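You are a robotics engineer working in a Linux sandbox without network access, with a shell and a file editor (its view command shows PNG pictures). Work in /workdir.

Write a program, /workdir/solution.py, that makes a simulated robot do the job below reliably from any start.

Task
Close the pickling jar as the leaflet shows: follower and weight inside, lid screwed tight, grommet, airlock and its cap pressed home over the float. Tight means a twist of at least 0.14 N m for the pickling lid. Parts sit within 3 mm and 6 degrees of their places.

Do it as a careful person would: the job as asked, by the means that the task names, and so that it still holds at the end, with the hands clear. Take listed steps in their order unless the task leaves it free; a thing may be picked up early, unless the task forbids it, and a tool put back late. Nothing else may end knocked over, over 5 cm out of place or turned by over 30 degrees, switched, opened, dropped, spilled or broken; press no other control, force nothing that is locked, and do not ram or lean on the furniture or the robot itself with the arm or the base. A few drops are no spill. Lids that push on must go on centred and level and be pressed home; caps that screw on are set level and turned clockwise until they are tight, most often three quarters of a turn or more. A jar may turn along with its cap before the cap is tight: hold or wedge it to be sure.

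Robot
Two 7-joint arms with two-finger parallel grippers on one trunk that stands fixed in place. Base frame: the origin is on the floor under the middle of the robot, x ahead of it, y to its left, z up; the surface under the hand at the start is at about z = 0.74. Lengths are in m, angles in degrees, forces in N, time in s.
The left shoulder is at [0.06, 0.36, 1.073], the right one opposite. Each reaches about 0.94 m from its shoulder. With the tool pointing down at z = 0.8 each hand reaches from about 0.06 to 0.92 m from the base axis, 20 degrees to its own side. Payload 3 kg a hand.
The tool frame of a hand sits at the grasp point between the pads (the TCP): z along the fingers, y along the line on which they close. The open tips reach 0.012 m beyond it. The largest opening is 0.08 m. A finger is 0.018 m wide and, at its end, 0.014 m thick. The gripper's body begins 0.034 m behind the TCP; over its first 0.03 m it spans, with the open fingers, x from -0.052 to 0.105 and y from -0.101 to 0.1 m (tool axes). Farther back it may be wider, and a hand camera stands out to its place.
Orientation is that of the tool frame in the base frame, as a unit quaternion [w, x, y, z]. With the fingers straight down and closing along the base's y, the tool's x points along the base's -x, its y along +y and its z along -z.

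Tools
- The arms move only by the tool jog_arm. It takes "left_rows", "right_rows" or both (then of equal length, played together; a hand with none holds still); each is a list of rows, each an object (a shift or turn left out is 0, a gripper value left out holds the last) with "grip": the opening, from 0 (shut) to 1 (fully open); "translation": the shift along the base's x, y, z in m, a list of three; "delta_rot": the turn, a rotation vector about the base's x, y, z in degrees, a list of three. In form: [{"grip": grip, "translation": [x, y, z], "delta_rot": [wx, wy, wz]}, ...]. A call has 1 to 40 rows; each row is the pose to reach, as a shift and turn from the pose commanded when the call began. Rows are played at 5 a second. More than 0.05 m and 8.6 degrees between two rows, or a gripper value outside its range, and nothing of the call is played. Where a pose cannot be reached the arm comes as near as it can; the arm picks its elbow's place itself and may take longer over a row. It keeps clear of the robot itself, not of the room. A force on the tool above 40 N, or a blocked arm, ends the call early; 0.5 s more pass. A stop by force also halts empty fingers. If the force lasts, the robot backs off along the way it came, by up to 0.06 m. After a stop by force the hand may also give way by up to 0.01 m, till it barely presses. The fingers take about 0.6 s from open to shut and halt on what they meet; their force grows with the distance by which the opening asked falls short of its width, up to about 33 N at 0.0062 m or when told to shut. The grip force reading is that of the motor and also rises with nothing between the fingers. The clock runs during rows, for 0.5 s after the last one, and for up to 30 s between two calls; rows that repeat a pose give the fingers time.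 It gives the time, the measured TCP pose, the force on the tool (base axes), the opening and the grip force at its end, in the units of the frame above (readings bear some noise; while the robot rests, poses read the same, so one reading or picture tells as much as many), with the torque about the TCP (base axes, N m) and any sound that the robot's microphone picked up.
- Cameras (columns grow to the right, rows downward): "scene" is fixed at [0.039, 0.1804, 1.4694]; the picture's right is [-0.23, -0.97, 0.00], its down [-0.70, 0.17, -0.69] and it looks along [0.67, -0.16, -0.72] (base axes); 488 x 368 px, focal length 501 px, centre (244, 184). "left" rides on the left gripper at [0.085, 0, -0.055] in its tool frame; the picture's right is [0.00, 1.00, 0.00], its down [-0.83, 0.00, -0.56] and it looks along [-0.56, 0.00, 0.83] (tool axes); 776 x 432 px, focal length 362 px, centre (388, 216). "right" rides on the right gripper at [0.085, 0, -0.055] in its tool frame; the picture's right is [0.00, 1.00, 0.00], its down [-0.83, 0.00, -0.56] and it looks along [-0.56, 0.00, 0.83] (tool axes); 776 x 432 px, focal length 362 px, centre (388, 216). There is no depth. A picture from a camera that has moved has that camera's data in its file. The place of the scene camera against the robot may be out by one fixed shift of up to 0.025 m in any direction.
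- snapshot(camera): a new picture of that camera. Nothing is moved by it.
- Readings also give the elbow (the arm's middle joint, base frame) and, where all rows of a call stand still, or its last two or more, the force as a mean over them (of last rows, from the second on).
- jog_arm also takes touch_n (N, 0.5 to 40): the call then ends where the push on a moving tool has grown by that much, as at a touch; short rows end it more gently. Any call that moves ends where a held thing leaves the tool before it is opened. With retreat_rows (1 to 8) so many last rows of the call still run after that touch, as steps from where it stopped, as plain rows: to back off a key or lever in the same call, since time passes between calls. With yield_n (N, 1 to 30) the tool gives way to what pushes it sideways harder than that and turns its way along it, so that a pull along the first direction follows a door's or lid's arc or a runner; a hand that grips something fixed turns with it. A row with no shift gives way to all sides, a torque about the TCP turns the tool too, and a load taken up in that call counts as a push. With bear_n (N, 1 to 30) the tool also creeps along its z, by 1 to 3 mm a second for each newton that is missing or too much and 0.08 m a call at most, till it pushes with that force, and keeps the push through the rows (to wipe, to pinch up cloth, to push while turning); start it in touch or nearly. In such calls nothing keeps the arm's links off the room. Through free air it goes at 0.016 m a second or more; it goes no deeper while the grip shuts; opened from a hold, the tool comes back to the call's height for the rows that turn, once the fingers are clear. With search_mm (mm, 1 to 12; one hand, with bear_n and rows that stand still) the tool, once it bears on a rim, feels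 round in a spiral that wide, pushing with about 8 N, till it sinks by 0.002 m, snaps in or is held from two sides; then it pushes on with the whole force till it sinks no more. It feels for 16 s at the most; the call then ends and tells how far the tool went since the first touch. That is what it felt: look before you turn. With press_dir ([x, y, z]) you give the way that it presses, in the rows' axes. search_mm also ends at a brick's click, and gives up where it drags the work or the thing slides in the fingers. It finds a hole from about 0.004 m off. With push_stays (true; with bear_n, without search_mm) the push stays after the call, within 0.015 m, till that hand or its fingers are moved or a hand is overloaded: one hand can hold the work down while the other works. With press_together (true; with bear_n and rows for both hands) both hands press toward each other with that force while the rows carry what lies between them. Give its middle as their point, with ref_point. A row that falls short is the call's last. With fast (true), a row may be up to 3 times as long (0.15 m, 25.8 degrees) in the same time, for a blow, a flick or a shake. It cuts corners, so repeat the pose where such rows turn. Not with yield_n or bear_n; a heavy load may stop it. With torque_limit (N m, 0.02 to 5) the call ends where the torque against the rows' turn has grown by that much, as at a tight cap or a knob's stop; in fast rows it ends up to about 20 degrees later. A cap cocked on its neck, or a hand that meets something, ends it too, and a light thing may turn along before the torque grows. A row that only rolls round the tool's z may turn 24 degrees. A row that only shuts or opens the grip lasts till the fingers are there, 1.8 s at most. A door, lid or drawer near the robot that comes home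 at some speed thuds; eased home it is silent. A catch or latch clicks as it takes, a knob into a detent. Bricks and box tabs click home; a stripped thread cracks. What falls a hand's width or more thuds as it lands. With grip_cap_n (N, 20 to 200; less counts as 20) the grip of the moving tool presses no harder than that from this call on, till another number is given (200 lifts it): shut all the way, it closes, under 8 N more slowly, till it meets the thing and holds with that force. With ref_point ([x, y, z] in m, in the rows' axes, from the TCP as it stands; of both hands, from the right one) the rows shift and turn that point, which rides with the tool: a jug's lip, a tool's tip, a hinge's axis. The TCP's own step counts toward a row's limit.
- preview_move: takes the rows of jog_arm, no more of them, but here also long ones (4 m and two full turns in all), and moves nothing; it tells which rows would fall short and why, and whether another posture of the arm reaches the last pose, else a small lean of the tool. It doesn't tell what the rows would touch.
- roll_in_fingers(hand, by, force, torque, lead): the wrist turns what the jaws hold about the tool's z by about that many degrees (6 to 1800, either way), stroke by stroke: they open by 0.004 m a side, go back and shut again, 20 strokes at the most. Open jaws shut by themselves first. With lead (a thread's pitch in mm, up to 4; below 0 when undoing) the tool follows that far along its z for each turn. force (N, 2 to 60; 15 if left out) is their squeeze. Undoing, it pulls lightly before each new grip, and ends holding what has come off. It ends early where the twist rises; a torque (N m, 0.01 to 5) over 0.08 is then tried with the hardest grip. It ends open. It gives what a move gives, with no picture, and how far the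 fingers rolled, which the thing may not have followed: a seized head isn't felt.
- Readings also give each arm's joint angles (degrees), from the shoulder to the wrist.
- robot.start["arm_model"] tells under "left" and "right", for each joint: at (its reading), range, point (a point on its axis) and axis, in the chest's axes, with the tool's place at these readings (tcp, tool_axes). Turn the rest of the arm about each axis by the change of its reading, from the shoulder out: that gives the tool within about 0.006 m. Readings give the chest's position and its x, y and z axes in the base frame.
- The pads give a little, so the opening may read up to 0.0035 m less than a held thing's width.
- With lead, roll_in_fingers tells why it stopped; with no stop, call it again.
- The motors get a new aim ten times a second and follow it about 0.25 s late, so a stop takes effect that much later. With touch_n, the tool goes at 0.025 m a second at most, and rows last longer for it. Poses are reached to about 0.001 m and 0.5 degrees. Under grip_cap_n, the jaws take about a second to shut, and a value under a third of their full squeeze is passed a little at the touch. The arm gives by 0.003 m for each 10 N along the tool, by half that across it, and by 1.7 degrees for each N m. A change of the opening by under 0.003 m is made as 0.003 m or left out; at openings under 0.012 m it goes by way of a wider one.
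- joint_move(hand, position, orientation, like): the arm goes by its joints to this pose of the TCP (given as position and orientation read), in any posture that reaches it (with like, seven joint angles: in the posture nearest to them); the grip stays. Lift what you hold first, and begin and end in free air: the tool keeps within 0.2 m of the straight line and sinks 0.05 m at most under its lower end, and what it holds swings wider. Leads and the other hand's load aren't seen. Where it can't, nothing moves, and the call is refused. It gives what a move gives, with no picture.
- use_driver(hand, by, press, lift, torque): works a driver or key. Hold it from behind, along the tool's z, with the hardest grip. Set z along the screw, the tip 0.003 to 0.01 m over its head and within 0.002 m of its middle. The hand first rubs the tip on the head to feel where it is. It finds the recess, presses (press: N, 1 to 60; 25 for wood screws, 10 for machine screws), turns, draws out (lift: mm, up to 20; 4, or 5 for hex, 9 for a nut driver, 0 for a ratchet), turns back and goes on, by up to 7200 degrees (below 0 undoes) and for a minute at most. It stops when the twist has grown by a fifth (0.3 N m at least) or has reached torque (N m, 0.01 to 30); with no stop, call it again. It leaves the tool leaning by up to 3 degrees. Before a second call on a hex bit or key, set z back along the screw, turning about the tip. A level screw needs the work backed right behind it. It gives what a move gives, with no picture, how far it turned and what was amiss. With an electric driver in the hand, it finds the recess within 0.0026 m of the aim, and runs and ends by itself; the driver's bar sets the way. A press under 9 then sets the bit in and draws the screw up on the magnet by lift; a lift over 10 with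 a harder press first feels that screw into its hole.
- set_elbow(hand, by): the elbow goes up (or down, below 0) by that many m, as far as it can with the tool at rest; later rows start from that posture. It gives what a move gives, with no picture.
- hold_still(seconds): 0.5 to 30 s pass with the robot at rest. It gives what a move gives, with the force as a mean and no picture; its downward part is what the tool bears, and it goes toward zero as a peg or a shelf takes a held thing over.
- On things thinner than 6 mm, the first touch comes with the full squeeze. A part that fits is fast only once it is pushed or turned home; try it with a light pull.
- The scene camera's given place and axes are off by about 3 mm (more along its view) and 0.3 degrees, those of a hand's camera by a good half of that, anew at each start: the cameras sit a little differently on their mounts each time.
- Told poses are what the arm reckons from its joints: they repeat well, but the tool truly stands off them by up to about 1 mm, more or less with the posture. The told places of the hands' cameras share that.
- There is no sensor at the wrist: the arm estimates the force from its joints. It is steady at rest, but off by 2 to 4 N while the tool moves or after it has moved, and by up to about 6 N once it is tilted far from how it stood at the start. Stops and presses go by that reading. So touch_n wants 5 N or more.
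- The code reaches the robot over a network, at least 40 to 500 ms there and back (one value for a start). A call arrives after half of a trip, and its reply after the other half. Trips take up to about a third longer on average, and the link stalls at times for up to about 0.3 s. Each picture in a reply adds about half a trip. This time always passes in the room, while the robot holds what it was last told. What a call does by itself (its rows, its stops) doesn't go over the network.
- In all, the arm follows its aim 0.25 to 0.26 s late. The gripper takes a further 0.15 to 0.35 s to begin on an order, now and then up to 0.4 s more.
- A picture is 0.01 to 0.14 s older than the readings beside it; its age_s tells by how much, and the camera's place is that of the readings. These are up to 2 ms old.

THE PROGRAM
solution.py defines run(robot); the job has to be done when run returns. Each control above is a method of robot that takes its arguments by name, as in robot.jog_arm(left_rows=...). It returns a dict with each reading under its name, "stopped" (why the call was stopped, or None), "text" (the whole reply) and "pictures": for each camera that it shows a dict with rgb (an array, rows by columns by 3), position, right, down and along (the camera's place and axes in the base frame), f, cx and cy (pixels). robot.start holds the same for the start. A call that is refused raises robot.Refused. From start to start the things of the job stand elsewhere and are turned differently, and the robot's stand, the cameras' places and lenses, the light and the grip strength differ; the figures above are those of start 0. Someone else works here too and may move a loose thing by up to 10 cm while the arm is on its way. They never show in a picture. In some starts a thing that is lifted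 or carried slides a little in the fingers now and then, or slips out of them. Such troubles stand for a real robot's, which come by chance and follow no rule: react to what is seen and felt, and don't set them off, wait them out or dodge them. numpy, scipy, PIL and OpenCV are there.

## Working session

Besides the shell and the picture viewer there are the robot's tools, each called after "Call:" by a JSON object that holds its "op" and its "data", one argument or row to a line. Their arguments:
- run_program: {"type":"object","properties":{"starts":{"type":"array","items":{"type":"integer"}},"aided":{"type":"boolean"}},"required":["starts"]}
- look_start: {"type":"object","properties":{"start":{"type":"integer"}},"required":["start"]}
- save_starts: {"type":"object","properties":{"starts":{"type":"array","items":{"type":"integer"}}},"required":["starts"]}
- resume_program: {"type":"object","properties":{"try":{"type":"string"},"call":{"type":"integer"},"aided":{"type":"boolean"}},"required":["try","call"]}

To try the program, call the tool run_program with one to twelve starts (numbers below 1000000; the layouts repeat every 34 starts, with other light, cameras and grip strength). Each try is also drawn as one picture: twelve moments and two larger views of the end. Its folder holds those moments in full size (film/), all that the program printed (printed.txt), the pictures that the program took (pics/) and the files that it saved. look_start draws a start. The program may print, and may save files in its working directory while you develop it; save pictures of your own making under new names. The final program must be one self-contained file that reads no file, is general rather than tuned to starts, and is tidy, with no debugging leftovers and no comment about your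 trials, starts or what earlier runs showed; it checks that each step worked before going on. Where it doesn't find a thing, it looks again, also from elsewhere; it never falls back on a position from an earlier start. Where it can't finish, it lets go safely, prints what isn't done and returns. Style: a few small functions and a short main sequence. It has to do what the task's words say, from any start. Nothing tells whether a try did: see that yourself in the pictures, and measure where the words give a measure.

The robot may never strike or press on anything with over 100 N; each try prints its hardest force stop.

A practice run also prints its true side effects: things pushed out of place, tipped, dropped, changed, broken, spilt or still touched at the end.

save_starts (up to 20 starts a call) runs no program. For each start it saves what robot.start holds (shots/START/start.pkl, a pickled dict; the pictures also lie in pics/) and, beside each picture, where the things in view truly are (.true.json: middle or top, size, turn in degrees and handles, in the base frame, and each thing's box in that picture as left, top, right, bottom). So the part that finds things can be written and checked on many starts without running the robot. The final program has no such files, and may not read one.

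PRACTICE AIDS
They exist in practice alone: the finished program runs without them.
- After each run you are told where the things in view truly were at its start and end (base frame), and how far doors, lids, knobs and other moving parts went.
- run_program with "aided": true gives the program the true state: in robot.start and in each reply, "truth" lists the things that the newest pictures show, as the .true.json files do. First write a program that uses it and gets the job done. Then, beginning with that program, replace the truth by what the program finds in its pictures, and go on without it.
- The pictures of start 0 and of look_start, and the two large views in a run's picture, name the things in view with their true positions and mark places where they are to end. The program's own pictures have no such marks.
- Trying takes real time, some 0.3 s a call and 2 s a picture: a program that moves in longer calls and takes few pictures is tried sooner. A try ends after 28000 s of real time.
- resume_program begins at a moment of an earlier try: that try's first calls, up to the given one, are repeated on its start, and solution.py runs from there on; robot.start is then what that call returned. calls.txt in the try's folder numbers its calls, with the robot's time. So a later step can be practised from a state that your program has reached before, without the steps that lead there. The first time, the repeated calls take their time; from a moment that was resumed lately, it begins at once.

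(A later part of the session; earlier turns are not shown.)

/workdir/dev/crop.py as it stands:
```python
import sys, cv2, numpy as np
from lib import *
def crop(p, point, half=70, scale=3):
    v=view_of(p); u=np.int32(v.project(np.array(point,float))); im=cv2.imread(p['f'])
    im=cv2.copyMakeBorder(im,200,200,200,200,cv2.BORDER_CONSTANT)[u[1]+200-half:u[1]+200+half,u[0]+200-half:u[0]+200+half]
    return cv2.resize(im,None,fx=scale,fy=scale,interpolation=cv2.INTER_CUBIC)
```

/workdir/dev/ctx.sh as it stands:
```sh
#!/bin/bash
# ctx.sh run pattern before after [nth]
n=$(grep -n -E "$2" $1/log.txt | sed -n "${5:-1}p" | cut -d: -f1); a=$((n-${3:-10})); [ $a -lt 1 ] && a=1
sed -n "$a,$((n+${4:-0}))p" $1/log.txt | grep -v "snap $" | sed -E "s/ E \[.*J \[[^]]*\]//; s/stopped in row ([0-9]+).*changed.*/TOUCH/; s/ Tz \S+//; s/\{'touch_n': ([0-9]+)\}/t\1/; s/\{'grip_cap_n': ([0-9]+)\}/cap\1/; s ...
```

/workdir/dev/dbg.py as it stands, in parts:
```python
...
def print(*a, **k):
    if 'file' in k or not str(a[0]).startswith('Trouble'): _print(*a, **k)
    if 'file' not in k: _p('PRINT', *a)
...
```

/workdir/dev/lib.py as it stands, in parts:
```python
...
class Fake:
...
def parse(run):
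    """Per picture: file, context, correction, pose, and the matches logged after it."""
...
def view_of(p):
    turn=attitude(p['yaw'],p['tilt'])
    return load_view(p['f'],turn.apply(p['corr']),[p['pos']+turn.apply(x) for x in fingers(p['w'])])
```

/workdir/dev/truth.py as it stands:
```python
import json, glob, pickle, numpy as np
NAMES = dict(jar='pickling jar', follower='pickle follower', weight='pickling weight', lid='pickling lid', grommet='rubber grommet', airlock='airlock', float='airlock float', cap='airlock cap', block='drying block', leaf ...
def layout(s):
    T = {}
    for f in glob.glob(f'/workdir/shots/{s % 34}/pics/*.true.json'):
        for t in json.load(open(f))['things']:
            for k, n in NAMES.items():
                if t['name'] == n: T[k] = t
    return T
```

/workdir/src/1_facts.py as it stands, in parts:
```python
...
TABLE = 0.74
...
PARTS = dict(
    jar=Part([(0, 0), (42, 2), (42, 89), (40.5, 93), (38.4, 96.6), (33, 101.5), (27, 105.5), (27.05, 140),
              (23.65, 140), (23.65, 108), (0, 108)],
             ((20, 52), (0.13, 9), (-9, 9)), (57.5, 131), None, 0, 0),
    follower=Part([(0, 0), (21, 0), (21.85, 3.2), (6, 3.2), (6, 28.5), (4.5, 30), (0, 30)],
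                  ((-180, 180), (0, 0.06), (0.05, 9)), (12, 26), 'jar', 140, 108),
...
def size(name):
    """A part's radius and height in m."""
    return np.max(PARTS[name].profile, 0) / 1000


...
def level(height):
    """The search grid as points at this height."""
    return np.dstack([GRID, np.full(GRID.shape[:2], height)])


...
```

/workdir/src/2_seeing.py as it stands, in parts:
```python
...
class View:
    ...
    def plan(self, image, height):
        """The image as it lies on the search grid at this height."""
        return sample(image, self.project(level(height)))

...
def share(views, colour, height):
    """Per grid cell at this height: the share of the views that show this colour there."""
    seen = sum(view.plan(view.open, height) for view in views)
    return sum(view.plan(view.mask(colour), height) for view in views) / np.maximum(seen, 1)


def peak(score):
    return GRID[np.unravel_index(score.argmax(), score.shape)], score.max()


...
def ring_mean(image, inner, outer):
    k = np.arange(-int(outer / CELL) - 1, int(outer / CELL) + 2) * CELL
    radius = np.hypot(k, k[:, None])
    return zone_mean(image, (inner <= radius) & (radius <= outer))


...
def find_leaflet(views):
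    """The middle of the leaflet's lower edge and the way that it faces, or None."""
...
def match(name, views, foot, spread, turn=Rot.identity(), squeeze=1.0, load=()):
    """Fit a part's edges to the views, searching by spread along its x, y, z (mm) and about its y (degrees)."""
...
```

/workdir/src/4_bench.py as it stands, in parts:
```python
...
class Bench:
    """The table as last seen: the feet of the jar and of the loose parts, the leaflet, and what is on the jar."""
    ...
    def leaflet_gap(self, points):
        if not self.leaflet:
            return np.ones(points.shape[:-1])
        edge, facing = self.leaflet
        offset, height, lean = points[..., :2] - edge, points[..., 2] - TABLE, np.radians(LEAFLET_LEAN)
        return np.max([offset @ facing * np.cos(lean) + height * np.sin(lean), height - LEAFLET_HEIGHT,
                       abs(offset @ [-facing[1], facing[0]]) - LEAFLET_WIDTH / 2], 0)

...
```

Call:
{"op": "run_program", "data": {
  "starts": [35,38,41,54,65,43,74,57,66,39,37,82],
  "aided": true
}}

```text
start 35: the program ran to its end; ended at 821 s after 308 calls; force stops 0; side effects: none; picture: runs/052_start35/film.png
truly, at the start (base frame, m): pickling jar middle [0.626, -0.103, 0.81], turned 179.0 degrees; pickle follower middle [0.691, 0.027, 0.755], turned -126.0 degrees; pickling weight middle [0.761, -0.143, 0.749], turned -145.0 degrees; airlock float middle [0.536, 0.013, 0.755], turned 77.0 degrees; pickling lid middle [0.79, 0.02, 0.751], turned -125.0 degrees; rubber grommet middle [0.48, -0.019, 0.749], turned 6.0 degrees; airlock middle [0.484, -0.135, 0.777], turned -176.0 degrees; airlock cap middle [0.393, -0.058, 0.746], turned 66.0 degrees; pickling jar leaflet middle [0.645, -0.384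, 0.873], turned -173.0 degrees; drying block middle [0.484, -0.135, 0.75], turned -176.0 degrees
truly, at the end (base frame, m): pickling jar middle [0.626, -0.103, 0.81], turned 179.0 degrees; pickle follower middle [0.691, 0.027, 0.755], turned -126.0 degrees; pickling weight middle [0.761, -0.143, 0.749], turned -145.0 degrees; airlock float middle [0.536, 0.013, 0.755], turned 77.0 degrees; pickling lid middle [0.422, 0.02, 0.751], turned 165.0 degrees; rubber grommet middle [0.48, -0.019, 0.749], turned 6.0 degrees; airlock middle [0.484, -0.135, 0.777], turned -176.0 degrees; airlock cap middle [0.393, -0.058, 0.746], turned 66.0 degrees

start 38: the program ran to its end; ended at 1059 s after 341 calls; force stops 1, the hardest at 40 N; side effects: none; picture: runs/052_start38/film.png
truly, at the start (base frame, m): pickling jar middle [0.624, -0.118, 0.81], turned -159.0 degrees; pickle follower middle [0.802, 0.013, 0.755], turned 24.0 degrees; pickling weight middle [0.471, 0.002, 0.749], turned -87.0 degrees; airlock float middle [0.701, -0.005, 0.755], turned 147.0 degrees; pickling lid middle [0.575, 0.02, 0.751], turned 54.0 degrees; rubber grommet middle [0.409, -0.058, 0.749], turned 46.0 degrees; airlock middle [0.506, -0.079, 0.777], turned -156.0 degrees; airlock cap middle [0.452, 0.092, 0.746], turned -37.0 degrees; pickling jar leaflet middle [0.688, -0.369, 0.873], turned -172.0 degrees; drying block middle [0.506, -0.079, 0.75], turned -156.0 degrees
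truly, at the end (base frame, m): pickling jar middle [0.624, -0.118, 0.81], turned -159.0 degrees; pickle follower middle [0.802, 0.013, 0.755], turned 24.0 degrees; pickling weight middle [0.471, 0.002, 0.749], turned -87.0 degrees; airlock float middle [0.701, -0.005, 0.755], turned 147.0 degrees; pickling lid middle [0.599, 0.053, 0.751], turned 15.0 degrees; rubber grommet middle [0.409, -0.058, 0.749], turned 46.0 degrees; airlock middle [0.506, -0.079, 0.777], turned -156.0 degrees; airlock cap middle [0.452, 0.092, 0.746], turned -37.0 degrees

start 41: the program ran to its end; ended at 1183 s after 415 calls; force stops 0; side effects: none; picture: runs/052_start41/film.png
truly, at the start (base frame, m): pickling jar middle [0.52, 0.155, 0.81], turned -144.0 degrees; pickle follower middle [0.454, -0.11, 0.755], turned -134.0 degrees; pickling weight middle [0.706, -0.021, 0.749], turned -45.0 degrees; airlock float middle [0.574, -0.064, 0.755], turned 65.0 degrees; pickling lid middle [0.712, 0.088, 0.751], turned 30.0 degrees; rubber grommet middle [0.389, 0.076, 0.749], turned 146.0 degrees; airlock middle [0.509, 0.025, 0.777], turned -170.0 degrees; airlock cap middle [0.307, 0.115, 0.746], turned -8.0 degrees; pickling jar leaflet middle [0.492, -0.271, 0.873], turned 179.0 degrees; drying block middle [0.509, 0.025, 0.75], turned -170.0 degrees
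truly, at the end (base frame, m): pickling jar middle [0.52, 0.155, 0.81], turned -144.0 degrees; pickle follower middle [0.454, -0.11, 0.755], turned -134.0 degrees; pickling weight middle [0.706, -0.021, 0.749], turned -45.0 degrees; airlock float middle [0.574, -0.064, 0.755], turned 65.0 degrees; pickling lid middle [0.748, 0.115, 0.751], turned 57.0 degrees; rubber grommet middle [0.389, 0.076, 0.749], turned 146.0 degrees; airlock middle [0.509, 0.025, 0.777], turned -170.0 degrees; airlock cap middle [0.307, 0.115, 0.746], turned -8.0 degrees

start 54: the program ran to its end; ended at 420 s after 149 calls; force stops 0; side effects: none; picture: runs/052_start54/film.png
truly, at the start (base frame, m): pickling jar middle [0.628, 0.055, 0.81], turned 70.0 degrees; pickle follower middle [0.532, 0.19, 0.755], turned -88.0 degrees; pickling weight middle [0.865, 0.048, 0.749], turned -87.0 degrees; airlock float middle [0.544, -0.033, 0.755], turned -136.0 degrees; pickling lid middle [0.765, 0.025, 0.751], turned -145.0 degrees; rubber grommet middle [0.461, 0.204, 0.749], turned -21.0 degrees; airlock middle [0.489, 0.065, 0.777], turned 151.0 degrees; airlock cap middle [0.4, 0.044, 0.746], turned -128.0 degrees; pickling jar leaflet middle [0.603, -0.27, 0.873], turned 178.0 degrees; drying block middle [0.489, 0.065, 0.75], turned 151.0 degrees
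truly, at the end (base frame, m): pickling jar middle [0.628, 0.055, 0.81], turned 70.0 degrees; pickle follower middle [0.532, 0.19, 0.755], turned -88.0 degrees; pickling weight middle [0.865, 0.048, 0.749], turned -87.0 degrees; airlock float middle [0.544, -0.033, 0.755], turned -136.0 degrees; pickling lid middle [0.746, -0.046, 0.751], turned 137.0 degrees; rubber grommet middle [0.461, 0.204, 0.749], turned -21.0 degrees; airlock middle [0.489, 0.065, 0.777], turned 151.0 degrees; airlock cap middle [0.4, 0.044, 0.746], turned -128.0 degrees

start 65: the program ran to its end; ended at 775 s after 264 calls; force stops 0; side effects: none; picture: runs/052_start65/film.png
truly, at the start (base frame, m): pickling jar middle [0.468, -0.047, 0.81], turned -26.0 degrees; pickle follower middle [0.843, -0.197, 0.755], turned 7.0 degrees; pickling weight middle [0.531, -0.157, 0.749], turned 35.0 degrees; airlock float middle [0.625, -0.126, 0.755], turned 128.0 degrees; pickling lid middle [0.778, -0.043, 0.751], turned -29.0 degrees; rubber grommet middle [0.695, -0.178, 0.749], turned 6.0 degrees; airlock middle [0.623, -0.055, 0.777], turned 161.0 degrees; airlock cap middle [0.411, -0.196, 0.746], turned -111.0 degrees; pickling jar leaflet middle [0.641, -0.412, 0.873], turned -174.0 degrees; drying block middle [0.623, -0.055, 0.75], turned 161.0 degrees
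truly, at the end (base frame, m): pickling jar middle [0.468, -0.047, 0.81], turned -26.0 degrees; pickle follower middle [0.843, -0.197, 0.755], turned 7.0 degrees; pickling weight middle [0.531, -0.157, 0.749], turned 35.0 degrees; airlock float middle [0.625, -0.126, 0.755], turned 128.0 degrees; pickling lid middle [0.786, -0.176, 0.751], turned 165.0 degrees; rubber grommet middle [0.695, -0.178, 0.749], turned 6.0 degrees; airlock middle [0.623, -0.055, 0.777], turned 161.0 degrees; airlock cap middle [0.411, -0.196, 0.746], turned -111.0 degrees

start 43: the program ran to its end; ended at 726 s after 258 calls; force stops 0; side effects: none; picture: runs/052_start43/film.png
truly, at the start (base frame, m): pickling jar middle [0.51, 0.068, 0.81], turned 100.0 degrees; pickle follower middle [0.616, 0.004, 0.755], turned -174.0 degrees; pickling weight middle [0.798, -0.023, 0.749], turned -159.0 degrees; airlock float middle [0.588, -0.074, 0.755], turned 157.0 degrees; pickling lid middle [0.703, 0.076, 0.751], turned 128.0 degrees; rubber grommet middle [0.393, 0.079, 0.749], turned -80.0 degrees; airlock middle [0.447, -0.038, 0.777], turned 180.0 degrees; airlock cap middle [0.454, 0.168, 0.746], turned -31.0 degrees; pickling jar leaflet middle [0.634, -0.257, 0.873], turned 165.0 degrees; drying block middle [0.447, -0.038, 0.75], turned 180.0 degrees
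truly, at the end (base frame, m): pickling jar middle [0.51, 0.068, 0.81], turned 100.0 degrees; pickle follower middle [0.616, 0.004, 0.755], turned -174.0 degrees; pickling weight middle [0.798, -0.023, 0.749], turned -159.0 degrees; airlock float middle [0.588, -0.074, 0.755], turned 157.0 degrees; pickling lid middle [0.587, 0.066, 0.751], turned -111.0 degrees; rubber grommet middle [0.393, 0.079, 0.749], turned -80.0 degrees; airlock middle [0.447, -0.038, 0.777], turned 180.0 degrees; airlock cap middle [0.454, 0.168, 0.746], turned -31.0 degrees

start 74: the program ran to its end; ended at 480 s after 206 calls; force stops 0; side effects: none; picture: runs/052_start74/film.png
truly, at the start (base frame, m): pickling jar middle [0.319, -0.02, 0.81], turned -7.0 degrees; pickle follower middle [0.636, -0.039, 0.755], turned -78.0 degrees; pickling weight middle [0.783, -0.185, 0.749], turned 40.0 degrees; airlock float middle [0.682, -0.233, 0.755], turned 106.0 degrees; pickling lid middle [0.53, -0.166, 0.751], turned 66.0 degrees; rubber grommet middle [0.528, -0.086, 0.749], turned -116.0 degrees; airlock middle [0.445, -0.054, 0.777], turned -174.0 degrees; airlock cap middle [0.56, 0.01, 0.746], turned -48.0 degrees; pickling jar leaflet middle [0.519, -0.413, 0.873], turned 173.0 degrees; drying block middle [0.445, -0.054, 0.75], turned -174.0 degrees
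truly, at the end (base frame, m): pickling jar middle [0.319, -0.02, 0.81], turned -7.0 degrees; pickle follower middle [0.636, -0.039, 0.755], turned -78.0 degrees; pickling weight middle [0.783, -0.185, 0.749], turned 40.0 degrees; airlock float middle [0.682, -0.233, 0.755], turned 106.0 degrees; pickling lid middle [0.53, -0.166, 0.751], turned 66.0 degrees; rubber grommet middle [0.528, -0.086, 0.749], turned -116.0 degrees; airlock middle [0.445, -0.054, 0.777], turned -174.0 degrees; airlock cap middle [0.723, 0.016, 0.761], turned -29.0 degrees

start 57: the program ran to its end; ended at 834 s after 308 calls; force stops 0; side effects: none; picture: runs/052_start57/film.png
truly, at the start (base frame, m): pickling jar middle [0.715, 0.138, 0.81], turned -36.0 degrees; pickle follower middle [0.579, 0.105, 0.755], turned 2.0 degrees; pickling weight middle [0.448, 0.129, 0.749], turned 89.0 degrees; airlock float middle [0.404, 0.048, 0.755], turned -81.0 degrees; pickling lid middle [0.68, -0.032, 0.751], turned 100.0 degrees; rubber grommet middle [0.465, -0.12, 0.749], turned -107.0 degrees; airlock middle [0.448, -0.026, 0.777], turned -148.0 degrees; airlock cap middle [0.339, -0.056, 0.746], turned 35.0 degrees; pickling jar leaflet middle [0.619, -0.271, 0.873], turned -177.0 degrees; drying block middle [0.448, -0.026, 0.75], turned -148.0 degrees
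truly, at the end (base frame, m): pickling jar middle [0.715, 0.138, 0.81], turned -36.0 degrees; pickle follower middle [0.579, 0.105, 0.755], turned 2.0 degrees; pickling weight middle [0.448, 0.129, 0.749], turned 89.0 degrees; airlock float middle [0.404, 0.048, 0.755], turned -81.0 degrees; pickling lid middle [0.68, -0.032, 0.751], turned 100.0 degrees; rubber grommet middle [0.465, -0.12, 0.749], turned -107.0 degrees; airlock middle [0.448, -0.026, 0.777], turned -148.0 degrees; airlock cap middle [0.66, 0.064, 0.746], turned -127.0 degrees

start 66: the program ran to its end; ended at 902 s after 340 calls; force stops 0; side effects: none; picture: runs/052_start66/film.png
truly, at the start (base frame, m): pickling jar middle [0.661, 0.029, 0.81], turned 63.0 degrees; pickle follower middle [0.775, 0.135, 0.755], turned 168.0 degrees; pickling weight middle [0.71, -0.072, 0.749], turned -61.0 degrees; airlock float middle [0.502, -0.019, 0.755], turned -155.0 degrees; pickling lid middle [0.824, 0.042, 0.751], turned 157.0 degrees; rubber grommet middle [0.735, -0.149, 0.749], turned -172.0 degrees; airlock middle [0.587, -0.107, 0.777], turned 141.0 degrees; airlock cap middle [0.495, 0.046, 0.746], turned 25.0 degrees; drying block middle [0.587, -0.107, 0.75], turned 141.0 degrees; pickling jar leaflet middle [0.727, -0.313, 0.873], turned -172.0 degrees
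truly, at the end (base frame, m): pickling jar middle [0.661, 0.029, 0.81], turned 63.0 degrees; pickle follower middle [0.775, 0.135, 0.755], turned 168.0 degrees; pickling weight middle [0.71, -0.072, 0.749], turned -61.0 degrees; airlock float middle [0.476, -0.064, 0.755], turned -155.0 degrees; pickling lid middle [0.824, 0.042, 0.751], turned 157.0 degrees; rubber grommet middle [0.735, -0.149, 0.749], turned -172.0 degrees; airlock middle [0.587, -0.107, 0.777], turned 141.0 degrees; airlock cap middle [0.525, 0.085, 0.746], turned 22.0 degrees

start 39: the program ran to its end; ended at 1078 s after 403 calls; force stops 0; side effects: none; picture: runs/052_start39/film.png
truly, at the start (base frame, m): pickling jar middle [0.555, -0.202, 0.81], turned -120.0 degrees; pickle follower middle [0.482, -0.065, 0.755], turned -101.0 degrees; pickling weight middle [0.725, -0.183, 0.749], turned -85.0 degrees; airlock float middle [0.542, -0.023, 0.755], turned -121.0 degrees; pickling lid middle [0.379, 0.049, 0.751], turned 121.0 degrees; rubber grommet middle [0.61, -0.095, 0.749], turned -141.0 degrees; airlock middle [0.432, -0.183, 0.777], turned 156.0 degrees; airlock cap middle [0.299, -0.122, 0.746], turned 63.0 degrees; pickling jar leaflet middle [0.513, -0.435, 0.873], turned -178.0 degrees; drying block middle [0.432, -0.183, 0.75], turned 156.0 degrees
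truly, at the end (base frame, m): pickling jar middle [0.555, -0.202, 0.81], turned -120.0 degrees; pickle follower middle [0.482, -0.065, 0.755], turned -101.0 degrees; pickling weight middle [0.725, -0.183, 0.749], turned -85.0 degrees; airlock float middle [0.689, -0.008, 0.755], turned -72.0 degrees; pickling lid middle [0.379, 0.049, 0.751], turned 121.0 degrees; rubber grommet middle [0.61, -0.095, 0.749], turned -141.0 degrees; airlock middle [0.432, -0.183, 0.777], turned 156.0 degrees; airlock cap middle [0.299, -0.122, 0.746], turned 63.0 degrees

start 37: the program ran to its end; ended at 1375 s after 474 calls; force stops 0; side effects: none; picture: runs/052_start37/film.png
truly, at the start (base frame, m): pickling jar middle [0.641, 0.03, 0.81], turned -138.0 degrees; pickle follower middle [0.494, 0.02, 0.755], turned -140.0 degrees; pickling weight middle [0.361, 0.055, 0.749], turned -77.0 degrees; airlock float middle [0.644, -0.061, 0.755], turned -52.0 degrees; pickling lid middle [0.842, 0.063, 0.751], turned -98.0 degrees; rubber grommet middle [0.699, 0.119, 0.749], turned 172.0 degrees; airlock middle [0.437, -0.088, 0.777], turned -176.0 degrees; airlock cap middle [0.344, -0.016, 0.746], turned 33.0 degrees; pickling jar leaflet middle [0.627, -0.297, 0.873], turned -175.0 degrees; drying block middle [0.437, -0.088, 0.75], turned -176.0 degrees
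truly, at the end (base frame, m): pickling jar middle [0.641, 0.03, 0.81], turned -138.0 degrees; pickle follower middle [0.494, 0.02, 0.755], turned -140.0 degrees; pickling weight middle [0.361, 0.055, 0.749], turned -77.0 degrees; airlock float middle [0.644, -0.061, 0.755], turned -52.0 degrees; pickling lid middle [0.842, 0.063, 0.751], turned -98.0 degrees; rubber grommet middle [0.586, -0.094, 0.749], turned -10.0 degrees; airlock middle [0.437, -0.088, 0.777], turned -176.0 degrees; airlock cap middle [0.344, -0.016, 0.746], turned 33.0 degrees

start 82: the program ran to its end; ended at 1443 s after 473 calls; force stops 0; side effects: none; picture: runs/052_start82/film.png
truly, at the start (base frame, m): pickling jar middle [0.449, 0.048, 0.81], turned 173.0 degrees; pickle follower middle [0.725, -0.044, 0.755], turned -89.0 degrees; pickling weight middle [0.705, 0.092, 0.749], turned 171.0 degrees; airlock float middle [0.783, 0.099, 0.755], turned -83.0 degrees; pickling lid middle [0.622, 0.093, 0.751], turned 49.0 degrees; rubber grommet middle [0.351, 0.05, 0.749], turned 61.0 degrees; airlock middle [0.445, -0.092, 0.777], turned -164.0 degrees; airlock cap middle [0.6, -0.019, 0.746], turned -120.0 degrees; pickling jar leaflet middle [0.57, -0.291, 0.873], turned -174.0 degrees; drying block middle [0.445, -0.092, 0.75], turned -164.0 degrees
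truly, at the end (base frame, m): pickling jar middle [0.449, 0.048, 0.81], turned 173.0 degrees; pickle follower middle [0.725, -0.044, 0.755], turned -89.0 degrees; pickling weight middle [0.705, 0.092, 0.749], turned 171.0 degrees; airlock float middle [0.783, 0.099, 0.755], turned -83.0 degrees; pickling lid middle [0.622, 0.093, 0.751], turned 49.0 degrees; rubber grommet middle [0.586, -0.079, 0.749], turned 136.0 degrees; airlock middle [0.445, -0.092, 0.777], turned -164.0 degrees; airlock cap middle [0.666, -0.033, 0.746], turned -117.0 degrees
```

```bash
cd /workdir; cat > dev/zs.py <<'E'
import re,sys
for r in sys.argv[1:]:
    out=[]
    for l in open(r+'/log.txt'):
        if l.startswith('===='):
            m=re.search(r"'tilt': (\d+)",l); out.append('\n   ['+l.split('{')[0][5:].strip()+(' t'+m[1] if m else '')+']')
        elif l.startswith('!!'): out.append('!'+l[11:70].strip()+'!')
        elif 'fallen [' in l: out.append('F'+re.sub(r'\s+',' ',l.split('fallen')[1].strip()))
        elif re.search(r'match \w+ x[2-9] s0',l): m=re.search(r'clar ([\d.]+).*err (\[.*\]) tilt (\d+)',l); out.append(f'c{m[1]} true{m[3]}' if m else '?')
        elif l.startswith('>> shift'): out.append('shift')
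        elif 'leant' in l or 'passed its limit' in l or 'out of reach' in l or 'blocked' in l: out.append('<'+l.split()[0]+' '+re.search(r'leant[^.]{0,30}|passed its limit at \d+|out of reach|blocked',l)[0]+'>')
    print(r.split('_')[-1],' '.join(out))
E
python3 dev/zs.py runs/052_*
```

```text
start35 
   [CASE lid] F[0. 0. 1.] c0.91 true0 !set_down the lid does not come down to rest! 
   [FAILED lid the lid does not come down to rest t89] F[ 0. 0. -1.] c1.08 true118 F[0.87 0.5 0. ] c0.73 true90 F[0. 0. 1.] c0.92 true0 
   [RESULT lid t0]
start37 
   [CASE grommet] F[0. 0. 1.] c1.54 true0 F[-0.97 -0.26 0. ] c0.98 true90 F[ 0. 0. -1.] c1.29 true180 
   [TIPPED t180] F[ 0. 0. -1.] c1.31 true180 F[0.87 0.5 0. ] c0.81 true90 F[0.78 0.21 0.59] c1.14 true54 F[0. 0. 1.] c1.47 true0 
   [RESULT grommet t0]
start38 
   [CASE lid] F[0. 0. 1.] c0.93 true0 <#112 passed its limit at 40> F[ 0. 0. -1.] c1.01 true180 
   [TIPPED t180] F[ 0. 0. -1.] c1.02 true180 F[0.87 0.5 0. ] c0.43 true90 F[0. 0. 1.] c0.92 true0 
   [RESULT lid t0]
start39 
   [CASE float] F[0. 0. 1.] c1.52 true0 F[-0.87 -0.5 0. ] c1.21 true90 F[ 0. 0. -1.] c1.58 true180 
   [TIPPED t180] F[ 0. 0. -1.] c1.60 true180 F[0.87 0.5 0. ] c1.19 true90 F[0. 0. 1.] c1.57 true0 
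   [RESULT float t0]
start41 
   [CASE lid] F[0. 0. 1.] c1.01 true0 F[-0.26 -0.97 0. ] c0.40 true90 F[ 0. 0. -1.] c1.11 true180 
   [TIPPED t180] F[ 0. 0. -1.] c1.11 true180 F[0.26 0.97 0. ] c0.40 true90 F[0. 0. 1.] c1.02 true0 
   [RESULT lid t0]
start43 
   [CASE lid] F[0. 0. 1.] c0.98 true0 F[ 0. 0. -1.] c1.10 true180 
   [TIPPED t180] F[ 0. 0. -1.] c1.08 true180 !set_down the lid slipped out of the fingers! 
   [FAILED lid the lid slipped out of the fingers t82] F[0. 0. 1.] c0.95 true0 
   [RESULT lid t0]
start54 
   [CASE lid] F[0. 0. 1.] c1.02 true0 !set_down the lid does not come down to rest! 
   [FAILED lid the lid does not come down to rest t90] !set_down the lid does not come down to rest!
start57 
   [CASE cap] F[0. 0. 1.] c1.41 true0 F[-0.5 -0.87 0. ] c0.73 true90 F[ 0. 0. -1.] c1.38 true180 
   [TIPPED t180] F[ 0. 0. -1.] c1.36 true180 !set_down the cap slipped out of the fingers! 
   [FAILED cap the cap slipped out of the fingers t2] F[0. 0. 1.] c1.34 true0 
   [RESULT cap t0]
start65 
   [CASE lid] F[0. 0. 1.] c1.05 true0 !set_down the lid slipped out of the fingers! 
   [FAILED lid the lid slipped out of the fingers t176] F[ 0. 0. -1.] c1.15 true176 F[0.87 0.5 0. ] c0.74 true90 F[0. 0. 1.] c1.07 true0 
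   [RESULT lid t0]
start66 
   [CASE cap] F[0. 0. 1.] c1.41 true0 F[ 0. 0. -1.] c1.38 true180 
   [TIPPED t180] F[ 0. 0. -1.] c1.39 true180 F[0.5 0.87 0. ] c1.21 true90 F[0. 0. 1.] c1.57 true0 
   [RESULT cap t0]
start74 
   [CASE cap] F[0. 0. 1.] c1.46 true0 F[ 0.26 -0.97 0. ] c0.20 true90 !inspect the cap is not to be found! 
   [FAILED cap the cap is not to be found t90] F[0. 1. 0.] c0.23 true90 !inspect the cap is not to be found!
start82 
   [CASE grommet] F[0. 0. 1.] c1.38 true0 F[-0.87 -0.5 0. ] c0.76 true90 F[ 0. 0. -1.] c1.29 true180 
   [TIPPED t180] F[ 0. 0. -1.] c1.28 true180 F[0.87 0.5 0. ] c0.70 true90 F[ 0.7 -0.4 0.59] c1.03 true54 F[0. 0. 1.] c1.54 true0 
   [RESULT grommet t0]
```

```bash
cd /workdir; dev/ctx.sh runs/052_start54 "come down to rest" 14 1 1 | cut -c1-260; dev/ctx.sh runs/052_start38 "passed its limit" 9 3 1 | cut -c1-240; grep -E "seek|fallen|s0 " runs/052_start74/log.txt | sed -E "s/\{'name.*'centre': (\[[^]]*\]).*/\1/" | cut -c1-170; cat dev/fall.py | head -40
```

```text
>> set_down
#100 263.7 r [0.7652, 0.0169, 1.0299] yaw 100.6 tilt -24.9,-0.0 F [-1.8, 1.3, -2.4] w 0.0612 g 34.6 
#101 265.2 r [0.7127, -0.0113, 1.0937] yaw 100.5 tilt -25.0,-0.1 F [-2.6, 0.8, -0.9] w 0.0612 g 35.3 
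#102 268.6 r [0.7304, -0.2844, 1.206] yaw 145.2 tilt 62.8,-0.1 F [0.1, 3.3, 2.1] w 0.0612 g 35.3 SWING
#103 271.2 r [0.74, -0.1279, 1.0299] yaw 145.4 tilt 63.0,0.1 F [-0.4, 2.4, 1.3] w 0.0612 g 34.7 
#104 280.5 r [0.7396, -0.1283, 0.8173] yaw 144.9 tilt 63.0,0.1 F [-0.2, 3.1, 1.7] w 0.0612 g 35.0 t15
 match lid x1 s6 [ 0.7373 -0.1275 0.8164] d [6.1 0.7 2.9] lean -2.6 clar 0.62 col 0.72 | err [ 2.3 -2.8 5.5] tilt 88
>> feel_in
#107 285.3 r [0.7372, -0.1253, 0.7879] yaw 145.1 tilt 64.4,-0.1 F [-0.3, 2.9, 2.4] w 0.0612 g 35.3 t7
#108 286.5 r [0.7377, -0.1268, 0.7811] yaw 145.1 tilt 64.4,-0.1 F [-0.9, 2.5, 3.8] w 0.0612 g 35.0 t7
#109 287.5 r [0.7373, -0.1256, 0.7786] yaw 145.5 tilt 64.1,0.3 F [-1.6, 3.1, 6.4] w 0.0612 g 34.9 t7
#110 288.9 r [0.7368, -0.1256, 0.7786] yaw 145.6 tilt 64.3,0.1 F [-0.6, 3.4, 3.6] w 0.0612 g 34.7 t7 TOUCH
#111 306.3 r [0.7365, -0.1214, 0.7781] yaw 144.1 tilt 64.4,0.7 F [-2.7, -1.9, 9.3] w 0.061 g 34.9 {'bear_n': 8, 'search_mm': 3, 'press_dir': [np.float64(-0.0), np.float64(-0.0), np.float64(-1.0)]} the right too
!! TROUBLE set_down the lid does not come down to rest
==== FAILED lid the lid does not come down to rest {'name': 'pickling lid', 'centre': [0.741, -0.125, 0.771], 'size': [0.062, 0.062, 0.022], 'yaw': -126.0, 'tilt': 90, 'foot_top_z': [0.73, 0.812]}
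#104 305.2 l [0.6052, 0.0573, 0.8182] yaw -146.5 tilt 63.2,0.0 F [-0.3, 0.9, 0.4] w 0.0608 g 31.0 t15
 match lid x1 s6 [0.6051 0.0563 0.8138] d [2.7 1. 4.9] lean 0.8 clar 0.81 col 0.80 | err [4.3 2.4 2.6] tilt 88
>> feel_in
#107 310.3 l [0.6, 0.0561, 0.7899] yaw -146.4 tilt 62.2,0.2 F [-0.1, 0.9, 0.9] w 0.0608 g 31.0 t7
#108 311.6 l [0.6002, 0.0561, 0.7838] yaw -146.5 tilt 62.2,0.1 F [-0.4, 1.1, 0.8] w 0.0608 g 31.3 t7
#109 312.8 l [0.5997, 0.0564, 0.7805] yaw -146.5 tilt 62.2,0.1 F [-1.6, 2.2, 0.4] w 0.0608 g 31.2 t7
#110 314.0 l [0.5999, 0.0563, 0.7788] yaw -146.5 tilt 62.1,-0.3 F [-0.8, 1.3, 1.6] w 0.0608 g 31.3 t7
#111 315.4 l [0.5995, 0.0562, 0.7787] yaw -146.4 tilt 62.5,-0.2 F [-0.7, 0.9, 0.4] w 0.0608 g 31.0 t6 TOUCH
#112 317.0 l [0.5988, 0.0552, 0.7802] yaw -146.4 tilt 61.8,0.1 F [-2.8, 0.6, 2.8] w 0.0749 g 0.1 cap200 stopped in row 2 (left hand): the force on the tool passed its limit at 40 N (the readings are from after 
#113 319.0 l [0.5996, 0.0564, 0.8137] yaw -146.3 tilt 61.9,-0.1 F [-0.7, 1.5, -1.2] w 0.0749 g 0.0 
#114 321.6 l [0.6001, 0.0564, 1.0298] yaw -146.3 tilt 61.8,-0.2 F [-0.1, 0.5, 0.5] w 0.0749 g 0.0 
#115 323.3 l [0.5998, 0.0564, 1.0305] yaw -146.4 tilt 61.9,-0.0 F [-1.2, 0.1, 0.4] w 0.08 g 0.1 cap200
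     seek cap x4 [0.561 0.01  0.75 ] truth [0.56, 0.01, 0.746]
     seek cap x4 [0.561 0.01  0.75 ] truth [0.56, 0.01, 0.746]
     fallen [0. 0. 1.]
     match cap x4 s0 [0.5597 0.0091 0.74  ] d [ -1.3  -0.9 -10. ] lean 0.0 clar 1.46 col 0.90 | truth err [-0.3 -0.9  0.3] tilt 0
     seek cap x4 [ 0.429 -0.302  0.815] truth [0.723, 0.016, 0.761]
     seek cap x4 [ 0.294 -0.347  0.75 ] truth [0.723, 0.016, 0.761]
     fallen [ 0.26 -0.97  0.  ]
     match cap x4 s0 [ 0.2904 -0.3342  0.7575] d [ -7.5  -0.2 -13.3] lean 0.0 clar 0.20 col 0.10 | truth err [-431.  -356.3   -3.5] tilt 90
     seek cap x4 [ 0.432 -0.302  0.815] truth [0.723, 0.016, 0.761]
     seek cap x4 [ 0.297 -0.347  0.76 ] truth [0.723, 0.016, 0.761]
     fallen [0. 1. 0.]
     match cap x4 s0 [ 0.3028 -0.3536  0.7526] d [ 7.4 -5.8 -6.6] lean 0.0 clar 0.23 col 0.16 | truth err [-420.2 -363.3   -8.4] tilt 90
from crop import *
def cases(run):
    """(name, survey pictures, close pictures) for each look_round."""
    ps=parse('/workdir/runs/'+run); out=[]; i=0
    while i<len(ps):
        if ps[i]['ctx'].startswith('look_round'):
            j=i
            while j<len(ps) and ps[j]['ctx']==ps[i]['ctx'] and ps[j]['pos'][2]<1.11 and j<i+4: j+=1
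            if j==i: i+=1; continue
            k=i
            while ps[k-1]['pos'][2]>1.11 and k>i-7: k-=1
            out.append((ps[i]['ctx'].split()[1],ps[k:i],ps[i:j])); i=j
        else: i+=1
    return out
if __name__=='__main__':
    rows=[]
    for run in sys.argv[1:]:
        for name,sv,cl in cases(run):
            print(run,name,len(sv),len(cl),cl[0]['f'][-14:],np.round([p['pos'][2] for p in cl],3))
            c=np.r_[cl[0]['pos'][:2],0.755]
            ims=[crop(p,c,90,1) for p in cl]; ims+= [ims[0]*0]*(4-len(ims)); rows.append(np.hstack(ims))
    if len(rows)%2: rows.append(rows[0]*0)
    cv2.imwrite('/workdir/v/a.png',np.vstack([np.hstack(rows[i:i+2]) for i in range(0,len(rows),2)]))
```

```bash
cd /workdir/dev; cat t_fall.py; cat lib.py | head -30; sed -n 1,40p crop.py
```

```text
from fall import *
import lib
def bench_for(run,sv):
    b=Bench(Fake(0)); views=[view_of(p) for p in sv]; b.inland=find_table(views); b.leaflet=find_leaflet(views); return b,views
_m=lib.match; fits=[]
def m2(*a,**k):
    r=_m(*a,**k); fits.append(r); return r
lib.match=m2
for run in sys.argv[1:]:
    run,*only=run.split(':')
    for i,(name,sv,cl) in enumerate(cases(run)):
        if only and str(i) not in only: continue
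        b,views=bench_for(run,sv); a=b.seek(name,views); views=[view_of(p) for p in cl]; c=b.seek(name,views)
        t=time.time(); fits.clear(); r=match_fallen(name,views,c); ch=0.45*clearest(fits).clarity
        print(run,i,name,'far',np.round(a,3),'near',np.round(c,3),'%.0f s'%(time.time()-t))
        seen=[]
        for f in sorted(fits,key=lambda f:-(f.clarity-ch)*f.extent):
            ax=f.turn.apply(UP)
            if len(seen)<2 and all(ax@s<0.7 for s in seen):
                seen.append(ax); print('     lean %.0f head %.0f clar %.2f col %.2f ev %.0f z %.0f'%(np.degrees(np.arccos(ax[2])),np.degrees(np.arctan2(ax[1],ax[0])),f.clarity,f.colour,(f.clarity-ch)*f.extent,1000*(f.foot[2]-TABLE)),flush=True)
import sys, re, json, glob, pickle, time, numpy as np, cv2
sys.path.insert(0,'/workdir/dev')
exec(''.join(open(f).read() for f in sorted(glob.glob('/workdir/src/[0-9]_*.py'))))
from truth import layout
class Fake:
    class Refused(Exception): pass
    def __init__(s, n): s.start = pickle.load(open(f'/workdir/shots/{n % 34}/start.pkl','rb'))
def load_view(f, corr=np.zeros(3), hidden=None):
    d=json.load(open(f[:-4]+'.json')); d['rgb']=cv2.imread(f)[...,::-1]
    if hidden is None:
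        A=np.array([d['right'],d['down'],d['along']]).T; C=np.array([[0,1,0],[-.83,0,-.56],[-.56,0,.83]]).T
        turn=Rot.from_matrix(A@C.T); pos=np.array(d['position'])-turn.apply([.085,0,-.055])
        hidden=[pos+turn.apply(p) for p in fingers(0.08)]
    return View(d,corr,hidden)
def parse(run):
    """Per picture: file, context, correction, pose, and the matches logged after it."""
    pics=[f for f in sorted(glob.glob(run+'/pics/*.png'),key=lambda f:int(f.split('/')[-1].split('_')[0])) if not f.split('/')[-1].startswith('000')]
    nums=lambda s: np.array(re.findall(r'-?\d+\.?\d*(?:e[-+]?\d+)?',s),float)
    out=[]; ctx=''; corr={'l':np.zeros(3),'r':np.zeros(3)}; last=None
    for l in open(run+'/log.txt'):
        if l.startswith('>>'): ctx=l[3:].strip()
        elif ' snap' in l[:12]:
            if len(out)>=len(pics): break
            out.append(dict(f=pics[len(out)],ctx=ctx,corr=corr[last['side']].copy(),matches=[],**last))
        elif l.startswith('#') and ' yaw ' in l and "'seconds'" not in l:
            last=dict(side=l.split()[2],pos=nums(re.search(r'\[(.*?)\]',l)[1]),yaw=float(re.search(r'yaw (\S+)',l)[1]),tilt=float(re.search(r'tilt (\S+?),',l)[1]),w=float(re.search(r' w (\S+)',l)[1]))
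        elif 'correction' in l: corr[last['side']]=nums(l)/1000
        elif l.strip().startswith('match') and out and 'truth' in l:
            br=re.findall(r'\[([^\]]*)\]',l); out[-1]['matches'].append((l.split()[1],nums(br[0]),nums(br[0])-nums(br[2])/1000))
    return out
import sys, cv2, numpy as np
from lib import *
def crop(p, point, half=70, scale=3):
    v=view_of(p); u=np.int32(v.project(np.array(point,float))); im=cv2.imread(p['f'])
    im=cv2.copyMakeBorder(im,200,200,200,200,cv2.BORDER_CONSTANT)[u[1]+200-half:u[1]+200+half,u[0]+200-half:u[0]+200+half]
    return cv2.resize(im,None,fx=scale,fy=scale,interpolation=cv2.INTER_CUBIC)
```

```bash
cd /workdir/dev; cat > t_seek.py <<'E'
from fall import *
import lib
def seeks(run):
    """(name, pictures, truth) for each logged seek."""
    ps=parse('/workdir/runs/'+run); n=0; out=[]; sv=None
    for l in open('/workdir/runs/'+run+'/log.txt'):
        if ' snap' in l[:12]: n+=1
        m=re.match(r"\s+seek (\w+) x(\d+).*'centre': (\[[^]]*\]).*'tilt': (\d+)",l)
        if m and n<=len(ps):
            pics=ps[n-int(m[2]):n]; far=min(p['pos'][2] for p in pics)>1.11
            if far: sv=pics
            out.append((m[1],far,pics,sv,np.array(eval(m[3])),m[4]))
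    return out
def seek(b,name,views,power):
    middle,best=None,0
    for height in TABLE+np.arange(0.005,0.22,0.005):
        in_sight=sum(v.plan(v.open,height) for v in views)>min(len(views)-0.5,2.5)
        ok=in_sight&(b.leaflet_gap(level(height))>min(0.7*(height-TABLE),0.04))
        radius,colour=size(name)[0],share(views,PARTS[name].colour,height)**power
        score=ring_mean(colour,0,0.85*radius)-1.5*ring_mean(colour,radius+0.006,radius+0.016)
        xy,score=peak(cv2.GaussianBlur(score,(0,0),1)*ok)
        if score>best: middle,best=np.r_[xy,height],score
    return middle,best
for run in sys.argv[1:]:
    for name,far,pics,sv,truth,tilt in seeks(run):
        if tilt=='0' and name not in('follower','weight'): continue
        b=Bench(Fake(0)); b.leaflet=find_leaflet([view_of(p) for p in sv]); views=[view_of(p) for p in pics]
        print(run,name,tilt,'far' if far else 'near',len(views),*['| %s %.2f'%(np.int32((r[0]-truth)*1000) if r[0] is not None else None,r[1]) for r in (seek(b,name,views,k) for k in (1,2,3))],flush=True)
E
(python3 t_seek.py 052_start74 052_start57 052_start41 052_start39 052_start66 052_start82 > /tmp/s1.txt 2>&1 &); python3 t_seek.py 048_start20 048_start0 041_start17 048_start5 048_start3 2>&1 | head -50; sleep 20; cat /tmp/s1.txt
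```

```text
Still running in the background as job /tmp/bash_jobs.1000/3f8a01c7e2ae (pid 15162).
```

```bash
cat /tmp/bash_jobs.1000/3f8a01c7e2ae/stdout | sed 's/_start/_/; s/  */ /g' | cut -c1-120
```

```text
048_20 cap 90 far 4 | [-1 0 -1] 0.74 | [-1 0 -1] 0.63 | [-1 0 -1] 0.56
048_20 cap 90 near 4 | [1 0 4] 0.56 | [1 0 9] 0.47 | [1 0 9] 0.44
048_20 cap 180 far 4 | [-1 0 4] 0.97 | [-1 0 4] 0.97 | [-1 0 4] 0.97
048_20 cap 180 near 4 | [1 0 4] 0.96 | [1 0 4] 0.96 | [1 0 4] 0.95
048_20 cap 90 far 4 | [-2 0 -1] 0.75 | [-2 0 -1] 0.63 | [-2 0 4] 0.56
048_20 cap 90 near 4 | [0 0 4] 0.62 | [0 0 4] 0.54 | [0 0 4] 0.50
048_20 cap 180 far 4 | [0 0 4] 0.97 | [0 0 4] 0.97 | [0 0 4] 0.97
048_20 cap 180 near 4 | [0 0 4] 0.96 | [0 0 4] 0.96 | [0 0 4] 0.95
048_20 cap 90 far 4 | [-3 -1 -1] 0.74 | [-3 -1 -1] 0.63 | [0 1 4] 0.56
048_20 cap 90 near 4 | [0 1 4] 0.63 | [0 1 4] 0.55 | [0 1 4] 0.51
048_20 cap 180 far 4 | [0 0 4] 0.97 | [0 0 4] 0.96 | [0 0 4] 0.96
048_20 cap 180 near 4 | [0 0 4] 0.96 | [0 0 4] 0.95 | [0 0 4] 0.94
048_20 cap 90 far 4 | [-2 0 -1] 0.74 | [-2 0 -1] 0.62 | [-2 0 4] 0.56
048_20 cap 90 near 4 | [-2 3 -1] 0.62 | [0 0 4] 0.55 | [0 0 4] 0.50
048_20 cap 180 far 4 | [-2 0 4] 0.97 | [-2 0 4] 0.97 | [-2 0 4] 0.96
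048_20 cap 180 near 4 | [0 0 4] 0.97 | [0 0 4] 0.96 | [0 0 4] 0.95
048_20 cap 90 far 4 | [-2 -1 -1] 0.74 | [-2 -1 -1] 0.63 | [-2 1 4] 0.57
048_20 cap 90 near 4 | [-2 4 -1] 0.62 | [-2 1 -1] 0.54 | [0 1 4] 0.50
048_20 cap 180 far 4 | [0 0 4] 0.97 | [0 0 4] 0.97 | [0 0 4] 0.97
048_20 cap 180 near 4 | [0 0 4] 0.96 | [0 0 4] 0.95 | [0 0 4] 0.95
048_20 cap 90 far 4 | [-2 0 -1] 0.74 | [-2 0 -1] 0.62 | [-2 0 -1] 0.56
048_20 cap 90 near 4 | [0 0 4] 0.62 | [0 0 4] 0.55 | [0 0 4] 0.51
048_20 cap 180 far 4 | [-2 0 4] 0.97 | [-2 0 4] 0.97 | [-2 0 -1] 0.97
048_20 cap 180 near 4 | [0 0 4] 0.96 | [0 0 4] 0.95 | [0 0 4] 0.95
048_20 cap 90 far 4 | [-4 -1 -6] 0.74 | [-1 1 4] 0.63 | [-1 1 4] 0.57
048_20 cap 90 near 4 | [-1 4 -1] 0.63 | [-1 4 -1] 0.55 | [-1 4 -1] 0.51
048_20 cap 180 far 4 | [0 0 4] 0.97 | [0 0 4] 0.96 | [0 0 4] 0.96
048_20 cap 180 near 4 | [0 0 4] 0.96 | [0 0 4] 0.96 | [0 0 4] 0.95
048_20 cap 180 far 4 | [0 0 4] 0.97 | [0 0 4] 0.97 | [0 0 4] 0.96
048_20 cap 180 near 4 | [0 0 4] 0.96 | [0 0 4] 0.95 | [0 0 4] 0.94
048_20 cap 90 far 4 | [-3 0 0] 0.73 | [-3 0 0] 0.61 | [-3 0 5] 0.54
048_20 cap 90 near 4 | [0 3 0] 0.63 | [0 3 0] 0.56 | [0 3 0] 0.52
048_20 cap 180 far 4 | [0 0 4] 0.97 | [0 0 4] 0.96 | [0 0 4] 0.96
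048_20 cap 180 near 4 | [0 0 4] 0.96 | [0 0 4] 0.96 | [0 0 4] 0.95
048_0 cap 180 far 4 | [0 0 4] 0.98 | [0 0 4] 0.97 | [ 0 0 -1] 0.97
048_0 cap 180 near 4 | [0 0 4] 0.96 | [0 0 4] 0.95 | [0 0 4] 0.94
048_0 cap 180 far 4 | [0 0 4] 0.98 | [0 0 4] 0.97 | [ 0 0 -1] 0.97
048_0 cap 180 near 4 | [0 0 4] 0.96 | [0 0 4] 0.95 | [0 0 4] 0.94
048_0 cap 90 far 4 | [ 0 1 -1] 0.56 | [-2 1 4] 0.51 | [-2 1 9] 0.48
048_0 cap 90 near 4 | [-251 -421 -16] 0.33 | [ -92 -151 113] 0.17 | [ -92 -151 113] 0.16
048_0 cap 90 far 4 | [ 0 1 -1] 0.57 | [ 0 1 -1] 0.51 | [0 1 4] 0.49
048_0 cap 90 near 4 | [-251 -421 -16] 0.33 | [ -92 -154 119] 0.19 | [ -92 -151 113] 0.17
041_17 float 90 far 4 | [1 3 5] 0.85 | [ 1 0 -5] 0.87 | [ 1 0 -5] 0.88
041_17 float 90 near 4 | [1 0 5] 0.79 | [1 0 5] 0.83 | [1 0 5] 0.84
041_17 grommet 180 far 4 | [ 0 0 -4] 0.81 | [ 0 0 -4] 0.78 | [ 0 0 -4] 0.77
041_17 grommet 180 near 4 | [ 0 0 -4] 0.90 | [ 0 0 -4] 0.86 | [ 0 0 -4] 0.84
041_17 grommet 54 far 4 | [4 1 0] 0.81 | [4 1 0] 0.77 | [4 1 0] 0.74
041_17 grommet 54 near 4 | [1 1 0] 0.84 | [1 1 0] 0.78 | [1 1 0] 0.75
041_17 follower 0 far 4 | [-36 -34 -5] 0.83 | [-36 -34 -5] 0.77 | [-36 -34 -5] 0.73
041_17 follower 0 near 4 | [-42 -34 0] 0.58 | [-42 -34 0] 0.42 | [-42 -34 0] 0.33
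052_74 cap 90 far 4 | [-293 -317 53] 0.68 | [-293 -317 53] 0.58 | [-293 -317 53] 0.50
052_74 cap 90 near 4 | [-428 -362 -11] 0.16 | [-269 -233 149] 0.07 | [-269 -233 149] 0.06
052_74 cap 90 far 4 | [-290 -317 53] 0.67 | [-293 -317 53] 0.57 | [-293 -317 53] 0.49
052_74 cap 90 near 4 | [-425 -362 -1] 0.16 | [-266 -233 149] 0.09 | [-266 -233 149] 0.09
052_57 cap 90 far 4 | [0 0 0] 0.64 | [0 0 0] 0.54 | [0 3 5] 0.49
052_57 cap 90 near 4 | [0 3 5] 0.71 | [0 3 5] 0.59 | [0 3 5] 0.52
052_57 cap 180 far 4 | [ 0 0 -1] 0.97 | [ 0 0 -1] 0.97 | [ 0 0 -1] 0.97
052_57 cap 180 near 4 | [0 0 4] 0.94 | [0 0 4] 0.92 | [0 0 4] 0.90
052_57 cap 180 far 4 | [ 0 0 -1] 0.97 | [ 0 0 -1] 0.97 | [ 0 0 -1] 0.97
052_57 cap 180 near 4 | [0 0 4] 0.95 | [0 0 4] 0.93 | [0 0 4] 0.91
052_41 lid 90 far 7 | [2 5 4] 0.45 | [ 0 5 14] 0.38 | [-3 5 19] 0.36
052_41 lid 90 near 4 | [2 5 9] 0.68 | [2 5 9] 0.54 | [2 5 9] 0.48
052_41 lid 180 far 4 | [0 0 9] 0.92 | [3 0 4] 0.90 | [ 3 0 -1] 0.88
052_41 lid 180 near 4 | [0 2 9] 0.87 | [0 2 4] 0.80 | [0 2 4] 0.78
052_41 lid 180 far 4 | [0 0 9] 0.92 | [ 3 2 -1] 0.89 | [ 3 2 -1] 0.89
052_41 lid 180 near 4 | [0 0 9] 0.86 | [0 0 4] 0.78 | [ 0 0 -1] 0.76
052_41 lid 90 far 7 | [ 6 0 -5] 0.51 | [0 0 5] 0.45 | [0 0 5] 0.43
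052_41 lid 90 near 4 | [ 0 0 10] 0.70 | [ 0 0 10] 0.57 | [ 0 0 10] 0.49
052_39 float 90 far 4 | [2 1 0] 0.85 | [ 2 1 -5] 0.88 | [ 2 1 -5] 0.89
052_39 float 90 near 4 | [2 1 5] 0.81 | [2 1 0] 0.84 | [2 1 0] 0.85
052_39 float 180 far 4 | [3 1 0] 0.86 | [3 1 0] 0.85 | [3 1 0] 0.83
052_39 float 180 near 4 | [ 0 1 10] 0.83 | [ 0 1 10] 0.87 | [ 0 1 10] 0.87
052_39 float 180 far 4 | [3 1 0] 0.87 | [3 1 0] 0.86 | [3 1 5] 0.85
052_39 float 180 near 4 | [ 0 1 10] 0.83 | [ 0 1 10] 0.87 | [ 0 1 10] 0.87
052_39 float 90 far 4 | [1 1 0] 0.85 | [ 1 1 -5] 0.87 | [ 1 1 -5] 0.88
052_39 float 90 near 4 | [1 1 5] 0.81 | [1 1 0] 0.84 | [1 1 0] 0.86
052_66 cap 180 far 4 | [2 0 4] 0.97 | [2 0 4] 0.97 | [2 0 4] 0.96
052_66 cap 180 near 4 | [2 0 4] 0.96 | [2 0 4] 0.95 | [2 0 4] 0.94
052_66 cap 180 far 4 | [2 0 4] 0.97 | [2 0 4] 0.97 | [2 0 4] 0.97
052_66 cap 180 near 4 | [2 0 4] 0.96 | [2 0 4] 0.96 | [2 0 4] 0.95
052_66 cap 90 far 4 | [1 0 4] 0.62 | [1 0 4] 0.54 | [1 0 4] 0.51
052_66 cap 90 near 4 | [1 0 4] 0.72 | [1 0 4] 0.60 | [ 1 0 -1] 0.55
052_82 grommet 90 far 4 | [-1 0 3] 0.74 | [-1 0 3] 0.68 | [-1 0 3] 0.64
052_82 grommet 90 near 4 | [-1 0 3] 0.83 | [-1 0 -2] 0.77 | [-1 0 -2] 0.74
052_82 grommet 180 far 4 | [ 0 0 -4] 0.80 | [ 0 0 -4] 0.72 | [ 0 0 -4] 0.68
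052_82 grommet 180 near 4 | [ 0 0 -4] 0.89 | [ 0 0 -4] 0.85 | [ 0 0 -4] 0.82
052_82 grommet 180 far 4 | [ 0 0 -4] 0.83 | [ 0 0 -4] 0.77 | [ 0 0 -4] 0.73
052_82 grommet 180 near 4 | [ 0 0 -4] 0.87 | [ 0 0 -4] 0.82 | [ 0 0 -4] 0.78
052_82 grommet 90 far 4 | [1 0 3] 0.75 | [1 0 3] 0.70 | [1 0 3] 0.68
052_82 grommet 90 near 4 | [1 0 3] 0.82 | [1 0 3] 0.77 | [1 0 3] 0.74
052_82 grommet 54 far 4 | [0 0 5] 0.78 | [ 0 -2 0] 0.73 | [ 0 -2 0] 0.70
052_82 grommet 54 near 4 | [0 0 0] 0.84 | [0 0 0] 0.79 | [0 0 0] 0.75
```

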